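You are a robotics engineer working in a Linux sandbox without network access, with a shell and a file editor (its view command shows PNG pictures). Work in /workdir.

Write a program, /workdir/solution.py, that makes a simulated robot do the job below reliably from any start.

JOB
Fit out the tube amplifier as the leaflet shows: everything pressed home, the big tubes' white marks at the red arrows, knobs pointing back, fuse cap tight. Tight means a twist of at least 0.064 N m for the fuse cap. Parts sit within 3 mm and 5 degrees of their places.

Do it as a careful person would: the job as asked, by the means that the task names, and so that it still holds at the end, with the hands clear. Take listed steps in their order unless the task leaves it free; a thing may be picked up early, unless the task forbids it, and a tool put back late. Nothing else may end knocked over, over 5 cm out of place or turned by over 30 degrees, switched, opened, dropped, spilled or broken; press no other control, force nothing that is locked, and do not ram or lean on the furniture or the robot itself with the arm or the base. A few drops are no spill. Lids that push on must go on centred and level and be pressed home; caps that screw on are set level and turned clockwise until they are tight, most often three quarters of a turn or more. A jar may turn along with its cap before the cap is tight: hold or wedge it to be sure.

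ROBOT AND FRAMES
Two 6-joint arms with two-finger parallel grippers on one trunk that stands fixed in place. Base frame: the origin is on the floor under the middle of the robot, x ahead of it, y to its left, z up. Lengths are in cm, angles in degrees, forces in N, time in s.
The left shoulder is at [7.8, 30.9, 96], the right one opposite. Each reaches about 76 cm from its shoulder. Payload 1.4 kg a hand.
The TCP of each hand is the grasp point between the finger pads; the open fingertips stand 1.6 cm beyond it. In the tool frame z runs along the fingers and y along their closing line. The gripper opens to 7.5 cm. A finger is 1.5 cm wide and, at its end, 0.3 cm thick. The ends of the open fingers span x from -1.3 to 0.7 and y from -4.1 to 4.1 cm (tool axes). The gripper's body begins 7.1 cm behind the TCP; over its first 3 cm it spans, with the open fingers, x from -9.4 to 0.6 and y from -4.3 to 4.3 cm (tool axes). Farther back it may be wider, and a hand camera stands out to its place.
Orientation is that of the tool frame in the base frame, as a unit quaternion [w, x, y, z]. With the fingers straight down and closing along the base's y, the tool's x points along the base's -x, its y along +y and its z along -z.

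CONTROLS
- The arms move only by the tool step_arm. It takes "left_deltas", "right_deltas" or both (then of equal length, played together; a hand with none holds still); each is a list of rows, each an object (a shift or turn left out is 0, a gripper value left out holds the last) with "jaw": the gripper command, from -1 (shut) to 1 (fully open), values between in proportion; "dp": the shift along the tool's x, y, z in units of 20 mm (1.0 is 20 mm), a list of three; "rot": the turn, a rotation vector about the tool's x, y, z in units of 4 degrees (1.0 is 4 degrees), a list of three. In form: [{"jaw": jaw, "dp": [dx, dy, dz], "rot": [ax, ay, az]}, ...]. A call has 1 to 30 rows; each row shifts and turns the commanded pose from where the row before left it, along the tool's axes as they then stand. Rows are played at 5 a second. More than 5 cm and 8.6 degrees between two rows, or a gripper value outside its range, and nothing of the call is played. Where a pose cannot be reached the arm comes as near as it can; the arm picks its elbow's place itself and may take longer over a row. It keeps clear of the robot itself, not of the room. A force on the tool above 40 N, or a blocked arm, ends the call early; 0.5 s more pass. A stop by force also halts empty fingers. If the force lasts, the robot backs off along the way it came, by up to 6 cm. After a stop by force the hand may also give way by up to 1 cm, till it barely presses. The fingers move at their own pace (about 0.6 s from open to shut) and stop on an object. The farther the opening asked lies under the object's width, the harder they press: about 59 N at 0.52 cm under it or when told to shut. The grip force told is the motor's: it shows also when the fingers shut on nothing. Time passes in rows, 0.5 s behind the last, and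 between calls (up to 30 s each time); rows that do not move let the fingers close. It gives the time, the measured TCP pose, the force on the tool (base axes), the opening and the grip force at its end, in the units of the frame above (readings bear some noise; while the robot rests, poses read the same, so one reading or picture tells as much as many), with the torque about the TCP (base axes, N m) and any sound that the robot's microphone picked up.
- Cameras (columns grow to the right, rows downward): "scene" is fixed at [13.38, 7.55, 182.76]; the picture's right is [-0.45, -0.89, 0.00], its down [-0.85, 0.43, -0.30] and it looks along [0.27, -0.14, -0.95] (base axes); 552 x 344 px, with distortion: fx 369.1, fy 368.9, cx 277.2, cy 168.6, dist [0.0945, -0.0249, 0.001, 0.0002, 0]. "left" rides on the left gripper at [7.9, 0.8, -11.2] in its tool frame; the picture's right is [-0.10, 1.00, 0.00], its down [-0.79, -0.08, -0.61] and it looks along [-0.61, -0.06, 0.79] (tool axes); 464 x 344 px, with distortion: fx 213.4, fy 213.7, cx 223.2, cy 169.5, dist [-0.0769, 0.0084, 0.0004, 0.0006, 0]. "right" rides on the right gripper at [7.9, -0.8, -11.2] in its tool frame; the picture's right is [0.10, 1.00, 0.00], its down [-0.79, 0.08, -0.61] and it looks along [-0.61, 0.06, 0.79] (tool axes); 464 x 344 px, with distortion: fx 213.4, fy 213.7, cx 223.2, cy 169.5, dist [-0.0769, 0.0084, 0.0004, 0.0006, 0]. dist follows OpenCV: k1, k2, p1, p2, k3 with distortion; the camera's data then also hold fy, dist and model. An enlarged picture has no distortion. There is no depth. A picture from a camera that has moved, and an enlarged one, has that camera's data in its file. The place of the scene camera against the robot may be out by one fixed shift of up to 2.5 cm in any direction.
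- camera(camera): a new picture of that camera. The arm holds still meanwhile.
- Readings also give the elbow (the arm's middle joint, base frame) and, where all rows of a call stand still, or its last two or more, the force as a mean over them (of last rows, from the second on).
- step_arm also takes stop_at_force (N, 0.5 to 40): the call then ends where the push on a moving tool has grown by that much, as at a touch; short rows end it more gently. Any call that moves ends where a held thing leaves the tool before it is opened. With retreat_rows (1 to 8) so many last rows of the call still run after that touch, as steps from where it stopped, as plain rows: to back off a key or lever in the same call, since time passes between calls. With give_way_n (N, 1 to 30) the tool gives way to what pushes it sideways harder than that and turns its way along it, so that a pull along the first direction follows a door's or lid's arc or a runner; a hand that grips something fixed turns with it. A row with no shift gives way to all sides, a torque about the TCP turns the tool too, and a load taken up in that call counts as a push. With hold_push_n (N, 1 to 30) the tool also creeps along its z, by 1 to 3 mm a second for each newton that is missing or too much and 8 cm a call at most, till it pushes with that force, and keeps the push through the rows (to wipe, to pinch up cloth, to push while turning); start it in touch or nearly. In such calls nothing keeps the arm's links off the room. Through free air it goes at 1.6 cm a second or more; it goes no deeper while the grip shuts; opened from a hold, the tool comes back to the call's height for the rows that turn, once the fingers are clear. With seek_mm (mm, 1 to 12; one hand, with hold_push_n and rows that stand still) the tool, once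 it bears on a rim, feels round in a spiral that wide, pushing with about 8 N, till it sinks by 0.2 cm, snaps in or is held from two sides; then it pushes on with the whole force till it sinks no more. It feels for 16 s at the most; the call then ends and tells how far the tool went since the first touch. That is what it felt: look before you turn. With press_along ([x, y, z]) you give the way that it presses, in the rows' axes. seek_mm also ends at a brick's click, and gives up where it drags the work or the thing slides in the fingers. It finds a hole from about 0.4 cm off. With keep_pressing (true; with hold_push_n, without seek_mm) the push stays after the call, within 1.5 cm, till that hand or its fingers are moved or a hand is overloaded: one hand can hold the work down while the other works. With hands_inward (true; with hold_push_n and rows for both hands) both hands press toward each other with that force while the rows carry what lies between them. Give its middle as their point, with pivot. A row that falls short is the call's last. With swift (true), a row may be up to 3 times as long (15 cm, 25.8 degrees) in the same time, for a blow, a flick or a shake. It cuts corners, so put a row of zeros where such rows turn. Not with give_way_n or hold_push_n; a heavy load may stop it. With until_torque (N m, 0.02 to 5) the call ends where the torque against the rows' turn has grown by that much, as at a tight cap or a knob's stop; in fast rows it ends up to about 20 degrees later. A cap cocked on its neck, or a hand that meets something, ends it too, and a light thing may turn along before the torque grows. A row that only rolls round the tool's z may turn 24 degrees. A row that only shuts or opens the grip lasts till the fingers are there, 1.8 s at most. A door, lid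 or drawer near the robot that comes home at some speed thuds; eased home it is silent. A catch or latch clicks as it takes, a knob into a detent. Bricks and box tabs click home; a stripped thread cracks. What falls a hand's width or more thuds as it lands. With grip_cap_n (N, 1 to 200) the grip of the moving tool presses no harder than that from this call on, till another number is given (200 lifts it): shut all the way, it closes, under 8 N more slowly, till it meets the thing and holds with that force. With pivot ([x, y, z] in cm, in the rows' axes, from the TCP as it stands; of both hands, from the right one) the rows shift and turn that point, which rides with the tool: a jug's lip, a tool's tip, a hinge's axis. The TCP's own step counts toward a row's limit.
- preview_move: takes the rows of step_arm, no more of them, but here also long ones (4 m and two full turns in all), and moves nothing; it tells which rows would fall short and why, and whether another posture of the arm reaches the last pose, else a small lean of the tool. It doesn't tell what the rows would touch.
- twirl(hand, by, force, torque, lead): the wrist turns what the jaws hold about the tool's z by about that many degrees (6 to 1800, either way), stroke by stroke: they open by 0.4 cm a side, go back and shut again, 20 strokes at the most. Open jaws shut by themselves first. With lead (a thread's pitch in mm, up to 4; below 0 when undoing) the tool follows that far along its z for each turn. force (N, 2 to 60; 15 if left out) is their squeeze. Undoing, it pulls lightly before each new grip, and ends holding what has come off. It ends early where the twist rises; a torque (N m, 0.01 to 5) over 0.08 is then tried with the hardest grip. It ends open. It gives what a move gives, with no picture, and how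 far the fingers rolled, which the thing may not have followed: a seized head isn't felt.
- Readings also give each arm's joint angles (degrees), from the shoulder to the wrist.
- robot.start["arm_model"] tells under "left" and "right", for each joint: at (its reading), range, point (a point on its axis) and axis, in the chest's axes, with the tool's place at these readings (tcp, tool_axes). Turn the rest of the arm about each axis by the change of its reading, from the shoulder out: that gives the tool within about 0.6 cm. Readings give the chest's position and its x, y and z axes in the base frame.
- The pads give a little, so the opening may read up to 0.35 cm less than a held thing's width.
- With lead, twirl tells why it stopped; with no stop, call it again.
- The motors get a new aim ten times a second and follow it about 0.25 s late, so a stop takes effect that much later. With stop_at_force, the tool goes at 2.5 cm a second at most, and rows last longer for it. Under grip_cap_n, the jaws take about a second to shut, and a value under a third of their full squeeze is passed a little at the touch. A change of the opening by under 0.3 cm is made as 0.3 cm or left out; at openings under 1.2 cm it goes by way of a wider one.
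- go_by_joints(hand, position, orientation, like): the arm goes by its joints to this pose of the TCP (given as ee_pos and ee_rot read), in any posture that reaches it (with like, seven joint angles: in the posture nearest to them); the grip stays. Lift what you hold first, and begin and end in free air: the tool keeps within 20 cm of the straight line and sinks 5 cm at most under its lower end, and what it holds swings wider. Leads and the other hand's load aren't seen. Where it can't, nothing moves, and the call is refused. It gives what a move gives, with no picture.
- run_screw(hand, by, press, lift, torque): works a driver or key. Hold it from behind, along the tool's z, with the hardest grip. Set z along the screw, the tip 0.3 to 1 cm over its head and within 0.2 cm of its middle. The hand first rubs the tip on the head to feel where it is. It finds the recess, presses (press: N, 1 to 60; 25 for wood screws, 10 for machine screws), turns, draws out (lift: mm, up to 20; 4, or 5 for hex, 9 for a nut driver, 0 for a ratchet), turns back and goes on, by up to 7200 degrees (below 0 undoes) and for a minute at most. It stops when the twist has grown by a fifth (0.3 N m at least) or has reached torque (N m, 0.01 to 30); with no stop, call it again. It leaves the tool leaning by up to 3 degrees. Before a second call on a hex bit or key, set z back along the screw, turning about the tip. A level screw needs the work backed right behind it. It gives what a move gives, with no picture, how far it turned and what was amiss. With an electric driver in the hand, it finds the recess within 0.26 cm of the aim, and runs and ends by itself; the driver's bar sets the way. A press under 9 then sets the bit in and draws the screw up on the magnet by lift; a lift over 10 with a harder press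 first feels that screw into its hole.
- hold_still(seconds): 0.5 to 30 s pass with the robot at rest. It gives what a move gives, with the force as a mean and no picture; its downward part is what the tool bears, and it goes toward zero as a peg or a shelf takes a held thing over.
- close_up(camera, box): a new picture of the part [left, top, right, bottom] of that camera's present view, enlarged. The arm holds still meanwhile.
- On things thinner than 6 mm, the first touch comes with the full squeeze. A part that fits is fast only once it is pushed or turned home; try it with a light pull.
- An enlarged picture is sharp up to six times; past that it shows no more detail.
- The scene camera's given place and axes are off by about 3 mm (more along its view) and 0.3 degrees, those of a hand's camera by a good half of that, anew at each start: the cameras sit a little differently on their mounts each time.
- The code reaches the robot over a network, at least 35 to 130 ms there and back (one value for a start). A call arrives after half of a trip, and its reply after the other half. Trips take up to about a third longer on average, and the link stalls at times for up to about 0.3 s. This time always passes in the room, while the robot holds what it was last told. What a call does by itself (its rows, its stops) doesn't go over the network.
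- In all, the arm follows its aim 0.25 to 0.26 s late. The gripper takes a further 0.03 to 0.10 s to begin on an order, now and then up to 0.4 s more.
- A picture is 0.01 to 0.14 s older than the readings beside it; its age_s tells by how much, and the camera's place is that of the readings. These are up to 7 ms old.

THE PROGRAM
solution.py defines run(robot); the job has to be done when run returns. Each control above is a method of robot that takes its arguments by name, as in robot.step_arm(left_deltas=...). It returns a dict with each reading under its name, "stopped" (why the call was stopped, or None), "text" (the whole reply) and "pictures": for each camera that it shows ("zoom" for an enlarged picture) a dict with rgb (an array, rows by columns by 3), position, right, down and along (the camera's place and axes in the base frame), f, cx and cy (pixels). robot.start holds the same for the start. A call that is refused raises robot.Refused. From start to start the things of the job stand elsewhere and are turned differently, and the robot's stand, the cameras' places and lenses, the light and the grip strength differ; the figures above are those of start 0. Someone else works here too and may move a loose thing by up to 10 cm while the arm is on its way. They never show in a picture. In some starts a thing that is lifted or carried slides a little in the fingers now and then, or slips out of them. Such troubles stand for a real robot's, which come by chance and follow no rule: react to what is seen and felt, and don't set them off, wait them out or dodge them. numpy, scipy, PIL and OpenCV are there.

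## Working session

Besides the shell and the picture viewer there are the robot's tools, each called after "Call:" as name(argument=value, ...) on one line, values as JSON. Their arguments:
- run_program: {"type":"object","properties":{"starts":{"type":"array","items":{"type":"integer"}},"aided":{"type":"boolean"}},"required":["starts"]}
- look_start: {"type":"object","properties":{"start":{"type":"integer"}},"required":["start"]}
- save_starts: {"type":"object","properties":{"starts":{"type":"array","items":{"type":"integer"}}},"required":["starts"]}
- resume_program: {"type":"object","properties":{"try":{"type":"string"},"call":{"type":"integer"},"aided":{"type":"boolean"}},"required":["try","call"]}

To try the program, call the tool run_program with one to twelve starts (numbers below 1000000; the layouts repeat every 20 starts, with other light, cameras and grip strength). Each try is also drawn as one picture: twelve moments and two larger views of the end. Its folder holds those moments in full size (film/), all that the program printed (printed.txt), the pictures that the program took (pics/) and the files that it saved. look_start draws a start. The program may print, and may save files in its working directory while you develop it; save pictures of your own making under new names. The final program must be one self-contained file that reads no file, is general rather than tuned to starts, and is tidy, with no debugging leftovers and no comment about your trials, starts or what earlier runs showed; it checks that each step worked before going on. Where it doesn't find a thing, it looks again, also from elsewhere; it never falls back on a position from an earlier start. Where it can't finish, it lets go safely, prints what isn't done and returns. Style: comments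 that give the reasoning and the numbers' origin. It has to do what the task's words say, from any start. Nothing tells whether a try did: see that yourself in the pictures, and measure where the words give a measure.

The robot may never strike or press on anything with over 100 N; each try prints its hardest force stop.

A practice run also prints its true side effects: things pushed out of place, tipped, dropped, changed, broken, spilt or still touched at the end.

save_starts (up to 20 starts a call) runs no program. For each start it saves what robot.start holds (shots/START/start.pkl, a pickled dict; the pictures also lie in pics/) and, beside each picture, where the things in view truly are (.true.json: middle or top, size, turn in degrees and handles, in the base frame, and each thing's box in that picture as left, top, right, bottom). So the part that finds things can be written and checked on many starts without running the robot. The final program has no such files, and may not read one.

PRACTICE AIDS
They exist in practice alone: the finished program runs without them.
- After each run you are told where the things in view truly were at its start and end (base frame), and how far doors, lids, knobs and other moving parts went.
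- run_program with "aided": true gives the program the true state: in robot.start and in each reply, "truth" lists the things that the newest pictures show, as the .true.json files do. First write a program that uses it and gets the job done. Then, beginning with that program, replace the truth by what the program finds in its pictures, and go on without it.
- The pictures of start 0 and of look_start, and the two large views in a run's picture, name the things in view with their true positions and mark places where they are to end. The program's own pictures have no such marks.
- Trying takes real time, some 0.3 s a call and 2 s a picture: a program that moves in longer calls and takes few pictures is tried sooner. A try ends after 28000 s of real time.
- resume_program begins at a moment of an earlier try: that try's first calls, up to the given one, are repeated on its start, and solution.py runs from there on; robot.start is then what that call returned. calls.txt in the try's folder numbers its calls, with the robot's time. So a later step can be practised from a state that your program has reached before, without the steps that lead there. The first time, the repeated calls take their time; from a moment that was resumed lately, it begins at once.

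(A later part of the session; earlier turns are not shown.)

```bash
cd /workdir && ls && cat build.sh && wc -l src/* solution.py
```

```text
__pycache__
build.sh
dev.py
devlog.py
dv.py
e1.py
e2.py
e3.py
e4.py
e5.py
e6.py
e7.py
exlib.py
kin.py
last.sh
ld.py
mock.py
mont.py
p.sh
pics
pics.py
plot.py
runs
sh.py
shots
solution.py
src
st.sh
start0
t1.py
t10.py
t11.py
t12.py
t13.py
t14.py
t15.py
t16.py
t17.py
t18.py
t19.py
t2.py
t20.py
t21.py
t22.py
t23.py
t24.py
t25.py
t26.py
t27.py
t28.py
t29.py
t3.py
t4.py
t5.py
t6.py
t7.py
t8.py
t9.py
tk.py
tv.sh
v
x1.py
x2.py
x3.py
x4.py
x5.py
#!/bin/bash
# build.sh exp.py : src + dev logger + experiment;  no argument: the final program
cd /workdir
cat src/[a-z]_*.py > solution.py
if [ -n "$1" ]; then cat devlog.py "$@" >> solution.py; fi
python3 -m py_compile solution.py
    58 src/a_geom.py
   222 src/b_edges.py
   140 src/c_kit.py
   411 src/d_arm.py
   188 src/e_parts.py
    78 src/f_plan.py
   635 src/g_job.py
  1825 solution.py
  3557 total
```

```bash
cd /workdir && cat src/g_job.py
```

```text
# ------------------------------------------------------------------ knowing where the parts are

def spreads(across, up, lean, twist):
    """A pose's covariance from its spreads: cm sideways and upward, degrees of lean and of turn."""
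    return np.diag(np.r_[across, across, up, np.radians([lean, lean, twist])] ** 2)


class Part:
    """One part, with its pose in the kit's frame and that pose's covariance."""

    def __init__(self, kind, T):
        self.kind, self.pose = kind, T
        self.covariance = spreads(0.3, 0.06, 0.5, 6)
        self.marked = False         # whether the pose's x is known to point to the mark
        self.place = None           # the socket, holder or shaft that it has been put on
        self.fast = False           # whether it has snapped home there, or is screwed tight

    def post(self):
        x, y, z = self.pose[:3, 3]
        return x, y, self.kind.radius, z, z + self.kind.length

    def yaw(self):
        return np.degrees(np.arctan2(self.pose[1, 0], self.pose[0, 0]))


def hull(kind, T, low=0.0, high=None, margin=0.0):
    """Points round a part's outside, from one height to another."""
    high = kind.length if high is None else high
    angle = np.arange(8) * np.pi / 4
    ring = (kind.radius + margin) * np.stack([np.cos(angle), np.sin(angle), 0 * angle], 1)
    return apply(T, np.vstack([ring + z * UP for z in np.linspace(low - margin, high + margin, int(high - low) + 2)]))


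def measure(kind, guess, shots, view, search, marks=True):
    """Looks for a part round a guess, as widely as the covariance search says.

    Gives its pose, that pose's covariance and whether the mark was read; or None if it isn't there.
    """
    zero, model = np.zeros(6), part_model(kind, guess, view)
    near = fit_edges(shots, model, zero, zero, np.linalg.inv(search), (10, 5, 3))
    far = locate_edges(shots, model, zero, search, 45)
    fit = far if far.share > near.share + 0.05 else near
    if fit.share < 0.55 or fit.hits < 18:
        return None
    found, sight = moved(guess, fit.x), unit(guess[:3, 3] - view.eye)
    # Glare bends a knob's bar by some degrees in views flatter than 37 degrees.
    readable = marks and kind.mark is not None and (kind is not KNOB or sight[2] < -0.6)
    degrees = find_mark(kind, found, shots[-1], view) if readable else None
    if degrees is not None:
        found = found @ pose(turn_z(degrees))
        fit = fit_edges(shots, part_model(kind, found, view, True), zero, zero, np.linalg.inv(search), (6, 3))
        found = moved(found, fit.x)
    # The parts are not quite round, which misleads the distance that their size gives by a millimetre.
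    covariance = np.linalg.inv(fit.information) + spreads(0.025, 0.025, 0.6, 0.6)
    covariance[:3, :3] += 0.12 ** 2 * np.outer(sight, sight)
    return found, covariance, degrees is not None


def blend(T, covariance, found, noise):
    """A pose and its covariance after a measurement, and how many spreads that lay from what was expected."""
    step, precision = gap(found, T), np.linalg.inv(covariance + noise)
    gain = covariance @ precision
    return moved(T, gain @ step), covariance - gain @ covariance, np.sqrt(step @ precision @ step)


class Hold:
    """A part in a hand, with its pose in the tool frame."""

    def __init__(self, arm, part, tilt, end):
        self.arm, self.part, self.origin = arm, part, part.pose
        self.tilt, self.end = tilt, end         # the hand's tilt, and the yaw that the part is to end with
        self.inside = self.expected = inverse(arm.tool()) @ part.pose
        # Closing shifts the part along the closing line and stands it parallel to the pads.
        self.covariance = np.diag(np.r_[0.05, 0.25, 0.05, np.radians([1.5, 1.0, 1.5])] ** 2)

    def pose(self):
        return self.arm.tool() @ self.inside

    def foot(self):
        return self.pose()[:3, 3]

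    def tool(self, xy, z, lean=(0, 0, 0)):
        """The tool's pose that stands the part with its foot here, upright or leaning by a rotation vector."""
        return pose(turn(lean) @ turn_z(self.end), (*xy, z)) @ inverse(self.inside)

    def update(self, found, noise):
        """Views from the same hand share their errors, so only the newest is blended with what the grasp told."""
        tool = self.arm.tool()
        inward = np.kron(np.eye(2), tool[:3, :3].T)
        found, noise = inverse(tool) @ found, inward @ noise @ inward.T
        self.inside, _, surprise = blend(self.expected, self.covariance, found, noise)
        if surprise > 4.5:      # it has slid
            self.expected, self.covariance, _ = blend(self.expected, 100 * self.covariance, found, noise)
            self.inside = self.expected


# ------------------------------------------------------------------ the job

@dataclass
class Fitting:
    """How one kind is held and put in; heights were found by touch, in the kit's frame."""
    grip: float             # the TCP's height over the foot
    back: float             # how far the TCP stays short of the axis, where only the fingertips reach the part
    width: float            # what the gripper reads on it
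    rim: float              # the foot's height where it meets its place
    home: float             # and where it is home
    yaw: float = None       # where its mark has to point
    short: float = 0.0      # how far over home it is let go, where the fingertips can't follow it all the way


FITTINGS = {OUTPUT: Fitting(4.56, 0.0, 3.0, 1.45, 0.1, 180.0), RECTIFIER: Fitting(4.56, 0.0, 3.0, 1.45, 0.1, 180.0),
            DRIVER: Fitting(3.56, 0.0, 1.94, 0.9, 0.2), SHIELD: Fitting(4.26, 0.0, 2.44, 5.3, 0.0),
            FUSE: Fitting(3.61, 0.4, 0.48, 2.22, 0.0, short=0.45), CAP: Fitting(2.35, 0.3, 1.96, 2.2, 1.45),
            KNOB: Fitting(2.45, 0.4, 2.0, 1.3, 0.27, 0.0)}
# The leaflet's steps. Within each, the places farthest from the working hand come first.
STEPS = ([(OUTPUT, xy) for xy in OUTPUT_SOCKETS] + [(RECTIFIER, RECTIFIER_SOCKET)] + [(DRIVER, xy) for xy in DRIVER_SOCKETS]
         + [(SHIELD, xy) for xy in DRIVER_SOCKETS] + [(FUSE, FUSE_HOLDER), (CAP, FUSE_HOLDER)] + [(KNOB, xy) for xy in SHAFTS])
# Where the left hand looks over its end of the mat from: place, yaw, tilt. The right hand mirrors these.
LOOKOUTS = [((-13, 20, 15), 0, 10), ((-13, 27, 11), 0, 5), ((-10, 16, 11), 50, 5), ((-9, 33, 11), -55, 5)]
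MIDDLE, CORNERS = [116, 40, 348, 212], [[0, 0, 232, 172], [232, 0, 464, 172]]       # twofold enlargements clear of the gripper


def grasp(part, yaw, tilt):
    fitting = FITTINGS[part.kind]
    return pose(hand_rotation(yaw, tilt), part.pose[:3, 3] + fitting.grip * UP - fitting.back * turn_z(yaw)[:, 0])


def hover_height(kind):
    """How far over the grasp the fingertips are clear of the part's top."""
    return max(4.0, kind.length - FITTINGS[kind].grip + 2.4)


class Job:
    def __init__(self, robot):
        self.robot, self.parts, self.hold, self.faults = robot, [], None, []
        self.kit = self.find_kit()
        self.arms = [Arm(robot, side, self.kit) for side in ("left", "right")]
        self.working = None

    def find_kit(self):
        picture = self.robot.start["pictures"]["scene"]
        for _ in range(3):
            kit, share = find_kit(Shot(picture))
            if share > 0.4:
                return kit
            picture = self.robot.camera(camera="scene")["pictures"]["scene"]
        raise Trouble("the amplifier isn't to be seen")

    def posts(self, but=None):
        held = self.hold and self.hold.part
        return [part.post() for part in self.parts if part is not but and part is not held]

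    def loose(self, kind):
        return [part for part in self.parts if part.kind is kind and part.place is None]

    def missing(self):
        kinds = [kind for kind, _ in STEPS]
        return [kind for kind in FITTINGS if sum(part.kind is kind for part in self.parts) < kinds.count(kind)]

    # -- getting about

    def go(self, arm, tool, opening=None):
        if self.working not in (None, arm):
            self.park(self.working)
        self.working = arm
        way = route(arm, tool, self.posts(), hull(self.hold.part.kind, self.hold.inside) if self.hold else ())
        if way is None:
            raise Trouble("there is no free way")
        arm.travel(way, opening=opening)

    def park(self, arm):
        """Takes a hand back in front of its shoulder, well over the table."""
        side = 1 if arm.side == "left" else -1
        self.go(arm, inverse(self.kit) @ pose(hand_rotation(0, 0), (27, 42 * side, 99)))
        self.working = None

    # -- looking

    def look(self, arm):
        """Checks the arm's calibration against the kit; gives the pictures, or None if the kit wasn't made out."""
        shots = [arm.picture(), arm.picture(MIDDLE)]
        posts = self.posts()
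        if self.hold:
            x, y, z = self.hold.foot()
            posts.append((x, y, self.hold.part.kind.radius, z, z + self.hold.part.kind.length))
        return shots if arm.locate(shots, posts) else None

    def close_ups(self, arm, kind, T):
        """The whole part, and for a long one its lower end too, where the mark and the sharpest edges are."""
        heights = (kind.length, 3.6) if kind.length > 7 else (kind.length,)
        return [arm.close_up(hull(kind, T, 0, height, 0.35)) for height in heights]

    def inspect(self, arm, part, wide=0.3):
        """Measures a standing part anew; False if it isn't where it was."""
        view = View(arm.camera(), self.posts(part), arm.covered)
        result = measure(part.kind, part.pose, self.close_ups(arm, part.kind, part.pose), view, spreads(wide, 0.15, 1.0, 8))
        if result is None:
            return False
        found, noise, marked = result
        if marked and not part.marked:
            part.pose, part.marked = part.pose @ pose(turn_z(Part(part.kind, found).yaw() - part.yaw())), True
        T, covariance, surprise = blend(part.pose, part.covariance + spreads(0.03, 0.02, 0.1, 0.1), found, noise)
        if surprise > 4.5:      # it has been nudged or turned
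            T, covariance, _ = blend(part.pose, spreads(1.0, 0.08, 0.7, 40 if marked else 1), found, noise)
        part.pose, part.covariance = T, covariance
        return True

    def recheck(self, arm, shots, parts):
        """Measures those of the parts that are in good view, and forgets any that is gone."""
        for part in parts:
            view = View(arm.camera(), self.posts(part), arm.covered)
            in_picture = shots[0].holds(shots[0].pixels(apply(view.inward, hull(part.kind, part.pose)))).all()
            near = np.linalg.norm(part.pose[:3, 3] - view.eye) < 38
            if in_picture and near and in_sight(part.kind, part.pose, view) > 0.65 and not self.inspect(arm, part):
                self.parts.remove(part)

    def search(self, arm, shots):
        """Finds parts that aren't known yet, in the view from where the arm stands."""
        view = View(arm.camera(), self.posts(), arm.covered)
        mat, ranked = mat_colour(shots[0], view), []
        precision = np.linalg.inv(spreads(0.15, 0.1, 0.7, 4))
        for shot in shots[1:] + [arm.picture(box) for box in CORNERS]:
            for score, kind, T in candidates(shot, view, self.missing()):
                # Tubes and fuse can hardly stand anywhere but in their stands.
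                score += 0.0 if kind.stand is None else 0.25 if within(T[:2, 3], STANDS[kind.stand], -0.5) else -0.25
                score -= 0.1 * off_colour(kind, T, shot, view, mat)
                if score > 0.35 and in_sight(kind, T, view) > 0.55:
                    fit = fit_edges([shot], part_model(kind, T, view), np.zeros(6), np.zeros(6), precision, (5, 3))
                    if fit.hits >= 18:
                        ranked.append((score + fit.share, Part(kind, pose(None, T[:3, 3] + fit.x[:3] * [1, 1, 0]))))
        # True parts reach 1.4 to 1.9; look-alikes stay under 1.3 unless they lie on a true part.
        for merit, part in sorted(ranked, key=lambda entry: -entry[0]):
            apart = all(np.linalg.norm((part.pose - other.pose)[:2, 3]) > part.kind.radius + other.kind.radius for other in self.parts)
            if (merit > 1.38 and part.kind in self.missing() and apart
                    and in_sight(part.kind, part.pose, View(view.camera, self.posts(), arm.covered)) > 0.5 and self.inspect(arm, part)):
                self.parts.append(part)

    def survey_from(self, arm, lookout):
        (x, y, z), yaw, tilt = lookout
        side = 1 if arm.side == "left" else -1
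        self.go(arm, pose(hand_rotation(yaw * side, tilt), (x, y * side, z)), FULL_OPENING)
        shots = self.look(arm)
        if shots is None:
            return
        self.recheck(arm, shots, [part for part in self.parts if part.place is None])
        if self.missing():
            self.search(arm, shots)

    def survey(self):
        """Looks over both ends of the mat, from more sides while a part is missing."""
        arms = self.arms[::-1] if self.working in (None, self.arms[1]) else self.arms
        for lookouts in (LOOKOUTS[:2], LOOKOUTS[2:]):
            for arm in arms:
                for lookout in lookouts:
                    self.survey_from(arm, lookout)
                if not self.missing():
                    return
            arms = arms[::-1]

    def watch(self):
        """Checks the arm's calibration and how the part lies in the fingers."""
        hold = self.hold
        self.look(hold.arm)
        kind, guess = hold.part.kind, hold.pose()
        view, shots = View(hold.arm.camera(), self.posts()), self.close_ups(hold.arm, kind, guess)
        result = (measure(kind, guess, shots, view, spreads(0.3, 0.3, 3, 6), kind is not KNOB)
                  or measure(kind, guess, [hold.arm.close_up(hull(kind, guess, margin=1.5))], view, spreads(0.7, 0.7, 9, 6), False))
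        if result:
            hold.update(*result[:2])

    # -- planning

    def stance(self, arm, tool, up, opening, posts):
        """How good a pose is for the hand to come down to from up cm above: room round it and ease of the joints."""
        x, y = (self.kit @ tool)[:2, 3] - arm.chain.points[0, :2]
        facing = (self.kit @ tool)[:2, 2]
        if facing @ unit(np.array([x, y])) < -0.3 * np.linalg.norm(facing):
            return -np.inf
        room = clearance(apply(tool, hand_points(opening)), posts)
        if room < 0.35:
            return -np.inf
        degrees = ease(arm, tool)
        degrees = min(degrees, ease(arm, lifted(tool, up))) if degrees > 14 else degrees
        return min(room, 1.3) + min(degrees, 50) / 100 if degrees > 14 else -np.inf

    def plans(self, arm, part, place):
        """(merit, yaw, tilt, the part's yaw at its place) for the ways to take a part there with this arm."""
        kind, fitting = part.kind, FITTINGS[part.kind]
        posts, up = self.posts(part), hover_height(kind)
        inside = [post for post in posts if np.hypot(post[0] - place[0], post[1] - place[1]) > 0.5]
< truncated lines 293-329 >
... tilts:
            merits = []
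            for yaw in range(-180, 180, 10):
                merit = self.stance(arm, grasp(part, yaw, tilt), hover_height(part.kind), FITTINGS[part.kind].width + 1.4, posts)
                merits = (merits + [merit])[-most // 10 - 1:] if merit > 0.7 else []
                if len(merits) > 1:
                    spans.append((len(merits) + min(merits) / 2, yaw, yaw - 10 * (len(merits) - 1), tilt))
        if not spans:
            raise Trouble(f"there is no room to turn the {part.kind.name}")
        return max(spans)[1:]

    # -- handling

    def take(self, arm, part, yaw, tilt, end):
        """Closes the fingers on a standing part, after a last look at it and its neighbours."""
        fitting, known = FITTINGS[part.kind], len(self.parts)
        self.go(arm, lifted(grasp(part, yaw, tilt), hover_height(part.kind)), fitting.width + 1.3)
        shots = self.look(arm)
        if not self.inspect(arm, part) and part.place is None:
            self.parts.remove(part)
        elif shots:
            self.recheck(arm, shots, [other for other in self.parts if other is not part and other.place is None
                                      and np.linalg.norm((other.pose - part.pose)[:2, 3]) < 9])
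        if len(self.parts) < known or clearance(apply(grasp(part, yaw, tilt), hand_points(arm.opening)), self.posts(part)) < 0.1:
            raise Trouble("a part isn't where it was")
        arm.glide(grasp(part, yaw, tilt))
        arm.settle(grasp(part, yaw, tilt), rows=8)
        self.look(arm)
        self.inspect(arm, part)
        for _ in range(3):
            if np.linalg.norm(gap(grasp(part, yaw, tilt), arm.tool())[:3]) < 0.15:
                break
            arm.settle(grasp(part, yaw, tilt), rows=10)
        arm.grip(0)
        if abs(arm.opening - fitting.width) > 0.3:
            arm.grip(fitting.width + 1.3)
            arm.rise(hover_height(part.kind))
            raise Trouble(f"the fingers didn't close on the {part.kind.name}")
        arm.holding, arm.sounds = arm.opening, ""
        self.hold = Hold(arm, part, tilt, end)

    def enter(self, place, rim):
        """Sets the held part into a hole: lands it, and where it stays on the rim, tries where the hole is likeliest."""
        hold, arm, place = self.hold, self.hold.arm, np.array(place)
        self.go(arm, hold.tool(place, rim + 2))
        self.watch()
        # Pictures place the part to 0.6 mm across the line of sight and 1 mm along it; the chamfers take 1.2 mm.
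        grid = np.stack(np.meshgrid(*[np.linspace(-0.6, 0.6, 41)] * 2, indexing="ij"), -1)
        sight = unit(place - arm.camera()[:2, 3])
        distance = np.hypot(grid @ sight / 0.1, grid @ [-sight[1], sight[0]] / 0.06)
        belief, bias = (1 + distance ** 2 / 4) ** -2.5, np.zeros(2)
        for _ in range(12):
            aim = grid.reshape(-1, 2)[cv2.GaussianBlur(belief, (0, 0), 2.5).argmax()] - bias
            arm.glide(hold.tool(place + aim, rim + 0.6), 0.5)
            arm.settle(hold.tool(place + aim, rim + 0.6))
            self.watch()
            arm.land(hold.tool(place + aim, rim), hold.inside[:3, 3])
            landed = hold.foot()[:2] - place
            if hold.foot()[2] > rim - 0.35:     # a light push lets the chamfer lead it in
                arm.aim(arm.commanded_angles() + arm.strain(-4 * UP, hold.inside[:3, 3]), 2)
            if hold.foot()[2] < rim - 0.35:
                return
            belief *= 1 - 0.85 * np.exp(-(np.linalg.norm(grid - landed, axis=2) / 0.12) ** 4)
            bias += 0.4 * (landed - aim - bias)
            arm.relax()
        raise Trouble(f"the {hold.part.kind.name} won't go in")

    def hook_on(self, place, rim):
        """Sets the cap on its neck, which has no chamfer and less play than the arm's error.

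        The cap goes over the fuse leaning, its far side low. It is eased away until the fuse stops it, and drawn
        back under a light shake: the low side of its bore then catches behind the neck and centres on it.
        """
        hold, arm, place = self.hold, self.hold.arm, np.array(place)
        over = FUSE.length + 0.5
        self.go(arm, hold.tool(place, over + 0.6))
        self.watch()
        away = turn_z(arm.facing())[:, 0]
        across = np.cross(UP, away)
        for aside in (0, 0, 0.08, -0.08, 0, 0.15, -0.15):
            arm.glide(hold.tool(place, over), 0.5)
            arm.settle(hold.tool(place, over), rows=8)
            self.watch()
            aim = place + (0.05 * away + aside * across)[:2]
            arm.send(arm.line(hold.tool(aim, rim - 0.1, np.radians(12) * across), 0.3))
            if hold.foot()[2] < rim + 0.5:      # else it stands on the fuse
                pushes = np.interp(range(13), [0, 3, 9], [1.5, 1.5, -3.5])
                arm.send(arm.shake([arm.q + arm.strain(push * away - 4 * UP, hold.inside[:3, 3]) for push in pushes], [0.8] * 12 + [0]))
                arm.relax()
            if hold.foot()[2] < rim - 0.1:      # level again, and a push to be sure: the neck goes in by 4.5 mm
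                arm.send(arm.line(hold.tool(place, rim - 0.45), 0.3, 2))
                arm.send(arm.shake([arm.q + arm.strain(-4 * UP, hold.inside[:3, 3])] * 7, [0.6] * 6 + [0]))
                on = hold.foot()[2] < rim - 0.27
                arm.relax()
                if on:
                    return
            arm.send(arm.line(lifted(arm.tool(), 1.0), 0.3))
            if hold.foot()[2] < rim + 0.1 and arm.force[2] < -4:        # the thread holds it already
                arm.relax()
                return
        raise Trouble("the fuse cap won't go on")

    def screw(self):
        """Turns the cap clockwise, stroke by stroke, until it is tight; it takes three turns of 1 mm each.

        The fingers are the torque limiter: they slip at 0.0053 N m for each newton of grip, so 40 N give 0.2 N m,
        three times what is asked. A cap that still runs reads 0.06 N m at most, all of it the joints' friction;
        a reading over 0.125 at the end of a stroke therefore shows the 0.064 N m. Two in a row are waited for.
        """
        hold, arm, part = self.hold, self.hold.arm, self.hold.part
        width, turned, tight = FITTINGS[CAP].width, 0, 0
        part.pose, part.covariance = pose(None, (*part.place, FITTINGS[CAP].home + 0.3)), spreads(0.3, 0.3, 2, 4)
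        first, last, tilt = self.sweep(arm, part, [hold.tilt], 120)
        arm.grip(width + 1.4)
        self.hold = None

        def swing(to):
            start = arm.facing()
            arm.move(arm.follow(lambda t: grasp(part, start + (to - start) * t, tilt), int(abs(to - start) / 5.3) + 3))

        while tight < 2 and turned < 1800:
            swing(first)
            self.look(arm)
            arm.settle(grasp(part, first, tilt), rows=6)
            arm.grip(0, 40 if turned < 1400 else None)
            if abs(arm.opening - width) > 0.3:
                break
            part.pose = pose(None, (*part.place, max(FITTINGS[CAP].home, part.pose[2, 3] - 0.1 * (first - last) / 360)))
            swing(last)
            turned, tight = turned + first - last, tight + 1 if arm.moment[2] > 0.125 else 0
            arm.grip(width + 1.4)
        part.fast = tight == 2
        arm.grip(width + 1.4)
        arm.rise(hover_height(CAP))

    def lower(self):
        """Lets the part down into its place as far as it goes without force."""
        hold, fitting = self.hold, FITTINGS[self.hold.part.kind]
        hold.arm.send(hold.arm.line(hold.tool(hold.foot()[:2], fitting.home + fitting.short), 0.5))

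    def press(self):
        """Presses until the part snaps home. The fits take up to 25 N; beyond 30 N the part slides in the fingers."""
        hold, arm = self.hold, self.hold.arm
        rest = arm.commanded_angles()
        for force in (10, 18):
            if "snap" in arm.sounds or arm.aim(rest + arm.strain(-force * UP, hold.inside[:3, 3])):
                break
        if "snap" not in arm.sounds:
            arm.bear_down((20, 26, 30, 30))
        for each in self.arms:
            each.calibration.nudged()

    def release(self):
        """Takes the load off, opens the fingers a little and lifts them off the part."""
        hold, arm, part = self.hold, self.hold.arm, self.hold.part
        arm.relax()
        part.fast = part.fast or "snap" in arm.sounds
        part.pose, part.covariance, self.hold = hold.pose(), spreads(0.3, 0.3, 2, 4), None
        if part.place:
            z = FITTINGS[part.kind].home if part.fast or part.kind is FUSE else part.pose[2, 3]
            part.pose = pose(turn_z(part.yaw()), (*part.place, z))
        arm.grip(FITTINGS[part.kind].width + 0.8)
        arm.rise(hover_height(part.kind))

    def set_down(self):
        """Stands the held part where it was taken from."""
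        hold, arm, stand = self.hold, self.hold.arm, STANDS.get(self.hold.part.kind.stand)
        *xy, z = hold.origin[:3, 3]
        if stand and within(np.array(xy), stand, 0):
            self.enter(xy, stand[5])
        else:
            self.go(arm, hold.tool(xy, z + 2))
            self.watch()
        arm.send(arm.line(hold.tool(xy, z - 0.1), 0.3))
        self.release()

    def turn_round(self, part):
        """Turns a part where it stands, when its mark can't be seen or the hand couldn't bring it to point right."""
        arm = self.nearest_arms(part)[0]
        first, last, tilt = self.sweep(arm, part, (25, 35, 45), 90)
        if part.marked and wrap(FITTINGS[part.kind].yaw - part.yaw()) > 0:
            first, last = last, first
        self.take(arm, part, first, tilt, part.yaw() + last - first)
        self.set_down()
        self.look(arm)
        self.inspect(arm, part)

    def examine(self, arm, part):
        """Measures a part on its place; from higher up and from the sides too, until it and a knob's bar are made out."""
        others = [lifted(grasp(part, yaw, tilt), up) for yaw, tilt, up in ((arm.facing(), 40, 7), (-35, 30, 6), (35, 30, 6))]
        seen, part.marked = False, part.kind is not KNOB and part.marked
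        for tool in [None] + others:
            if tool is not None:
                if self.stance(arm, tool, 0, arm.opening, self.posts()) < 1:
                    continue
                self.go(arm, tool)
            self.look(arm)
            seen |= self.inspect(arm, part)
            if seen and (part.marked or part.kind is not KNOB):
                return
        if not seen and not part.fast:
            self.parts.remove(part)
            raise Trouble(f"the {part.kind.name} isn't in its place")

    def aim_knob(self):
        """A knob locks as it snaps home, and its bar can't be read between the fingers: so it is let go on its shaft,
        looked at from above and taken again, until it points right."""
        arm, part, yaw, tilt = self.hold.arm, self.hold.part, self.hold.arm.facing(), self.hold.tilt
        for _ in range(3):
            arm.glide(self.hold.tool(part.place, min(self.hold.foot()[2], FITTINGS[KNOB].home + 0.45)))
            self.release()
            self.examine(arm, part)
            right = abs(part.yaw() - FITTINGS[KNOB].yaw) < 2.5
            self.take(arm, part, yaw, tilt, FITTINGS[KNOB].yaw)
            if right or part.fast:
                return

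    def check(self, arm, part):
        """Whether a part that has been let go sits as it should; 3 mm and 5 degrees are allowed."""
        fitting = FITTINGS[part.kind]
        self.examine(arm, part)
        if not (part.fast or part.kind is FUSE) or part.pose[2, 3] > fitting.home + 0.27:
            part.fast = False
            if part.pose[2, 3] > fitting.rim - 0.2:     # it only stands on the rim, and has to be set in anew
                part.place = None
            raise Trouble(f"the {part.kind.name} isn't home")
        if fitting.yaw is not None and abs(wrap(part.yaw() - fitting.yaw)) > 4.7:
            self.faults.append(f"the {part.kind.name} at {part.place} points {abs(wrap(part.yaw() - fitting.yaw)):.0f} degrees off")

    def fit(self, kind, place):
        """One step of the leaflet, from wherever an earlier attempt at it has left off."""
        if self.hold is None:
            if self.missing():
                self.survey()
            parts = [part for part in self.parts if part.kind is kind and part.place == place] or self.loose(kind)
            choice = self.choose(parts, place)
            if choice is None:
                if parts and kind.mark is not None and parts[0].place is None:
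                    self.turn_round(parts[0])
                raise Trouble(f"no {kind.name} could be taken to its place")
            self.take(*choice)
        arm, part = self.hold.arm, self.hold.part
        if part.place is None:
            arm.rise(3, 0.6)
            (self.hook_on if kind is CAP else self.enter)(place, FITTINGS[kind].rim)
            part.place = place
        if kind is CAP:
            self.screw()
        else:
            if kind is KNOB:
                self.aim_knob()
            self.lower()
            if kind is not FUSE and not part.fast:      # the fuse just stands in its holder
                self.press()
            self.release()
        self.check(arm, part)

    def recover(self):
        """Takes the load off the working hand and lifts it clear. A part that has slipped out must be found again."""
        arm, hold = self.working, self.hold
        if arm is None:
            return
        arm.relax()
        if hold and not arm.holding:
            self.parts.remove(hold.part)
            self.hold = None
        elif hold and hold.part.place:
            return self.release()
        elif not hold and arm.opening < FULL_OPENING / 2:
            arm.grip(arm.opening + 0.8)
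        arm.rise(2)

    def attempt(self, action, *arguments, times=6):
        """Gives None once the action has worked, else what was last in its way."""
        for _ in range(times):
            try:
                return action(*arguments)
            except (Trouble, self.robot.Refused) as error:
                trouble = error
            with suppress(Trouble, self.robot.Refused):
                self.recover()
        return trouble

    def finish(self):
        if self.hold:
            self.hold.end = self.hold.part.yaw()
            self.set_down()
        if self.working:
            self.park(self.working)


def run(robot):
    try:
        job = Job(robot)
    except Trouble as trouble:
        print(f"Nothing is done: {trouble}.")
        return
    for index, (kind, place) in enumerate(STEPS):
        trouble = job.attempt(job.fit, kind, place)
        if trouble:
            print(f"Stopped: {trouble}. Not fitted: {', '.join(kind.name for kind, _ in STEPS[index:])}.")
            break
    else:
        print("; ".join(["All parts are home and the fuse cap is tight"] + job.faults) + ".")
    trouble = job.attempt(job.finish, times=3)
    if trouble:
        print(f"The hands are not clear: {trouble}.")
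```

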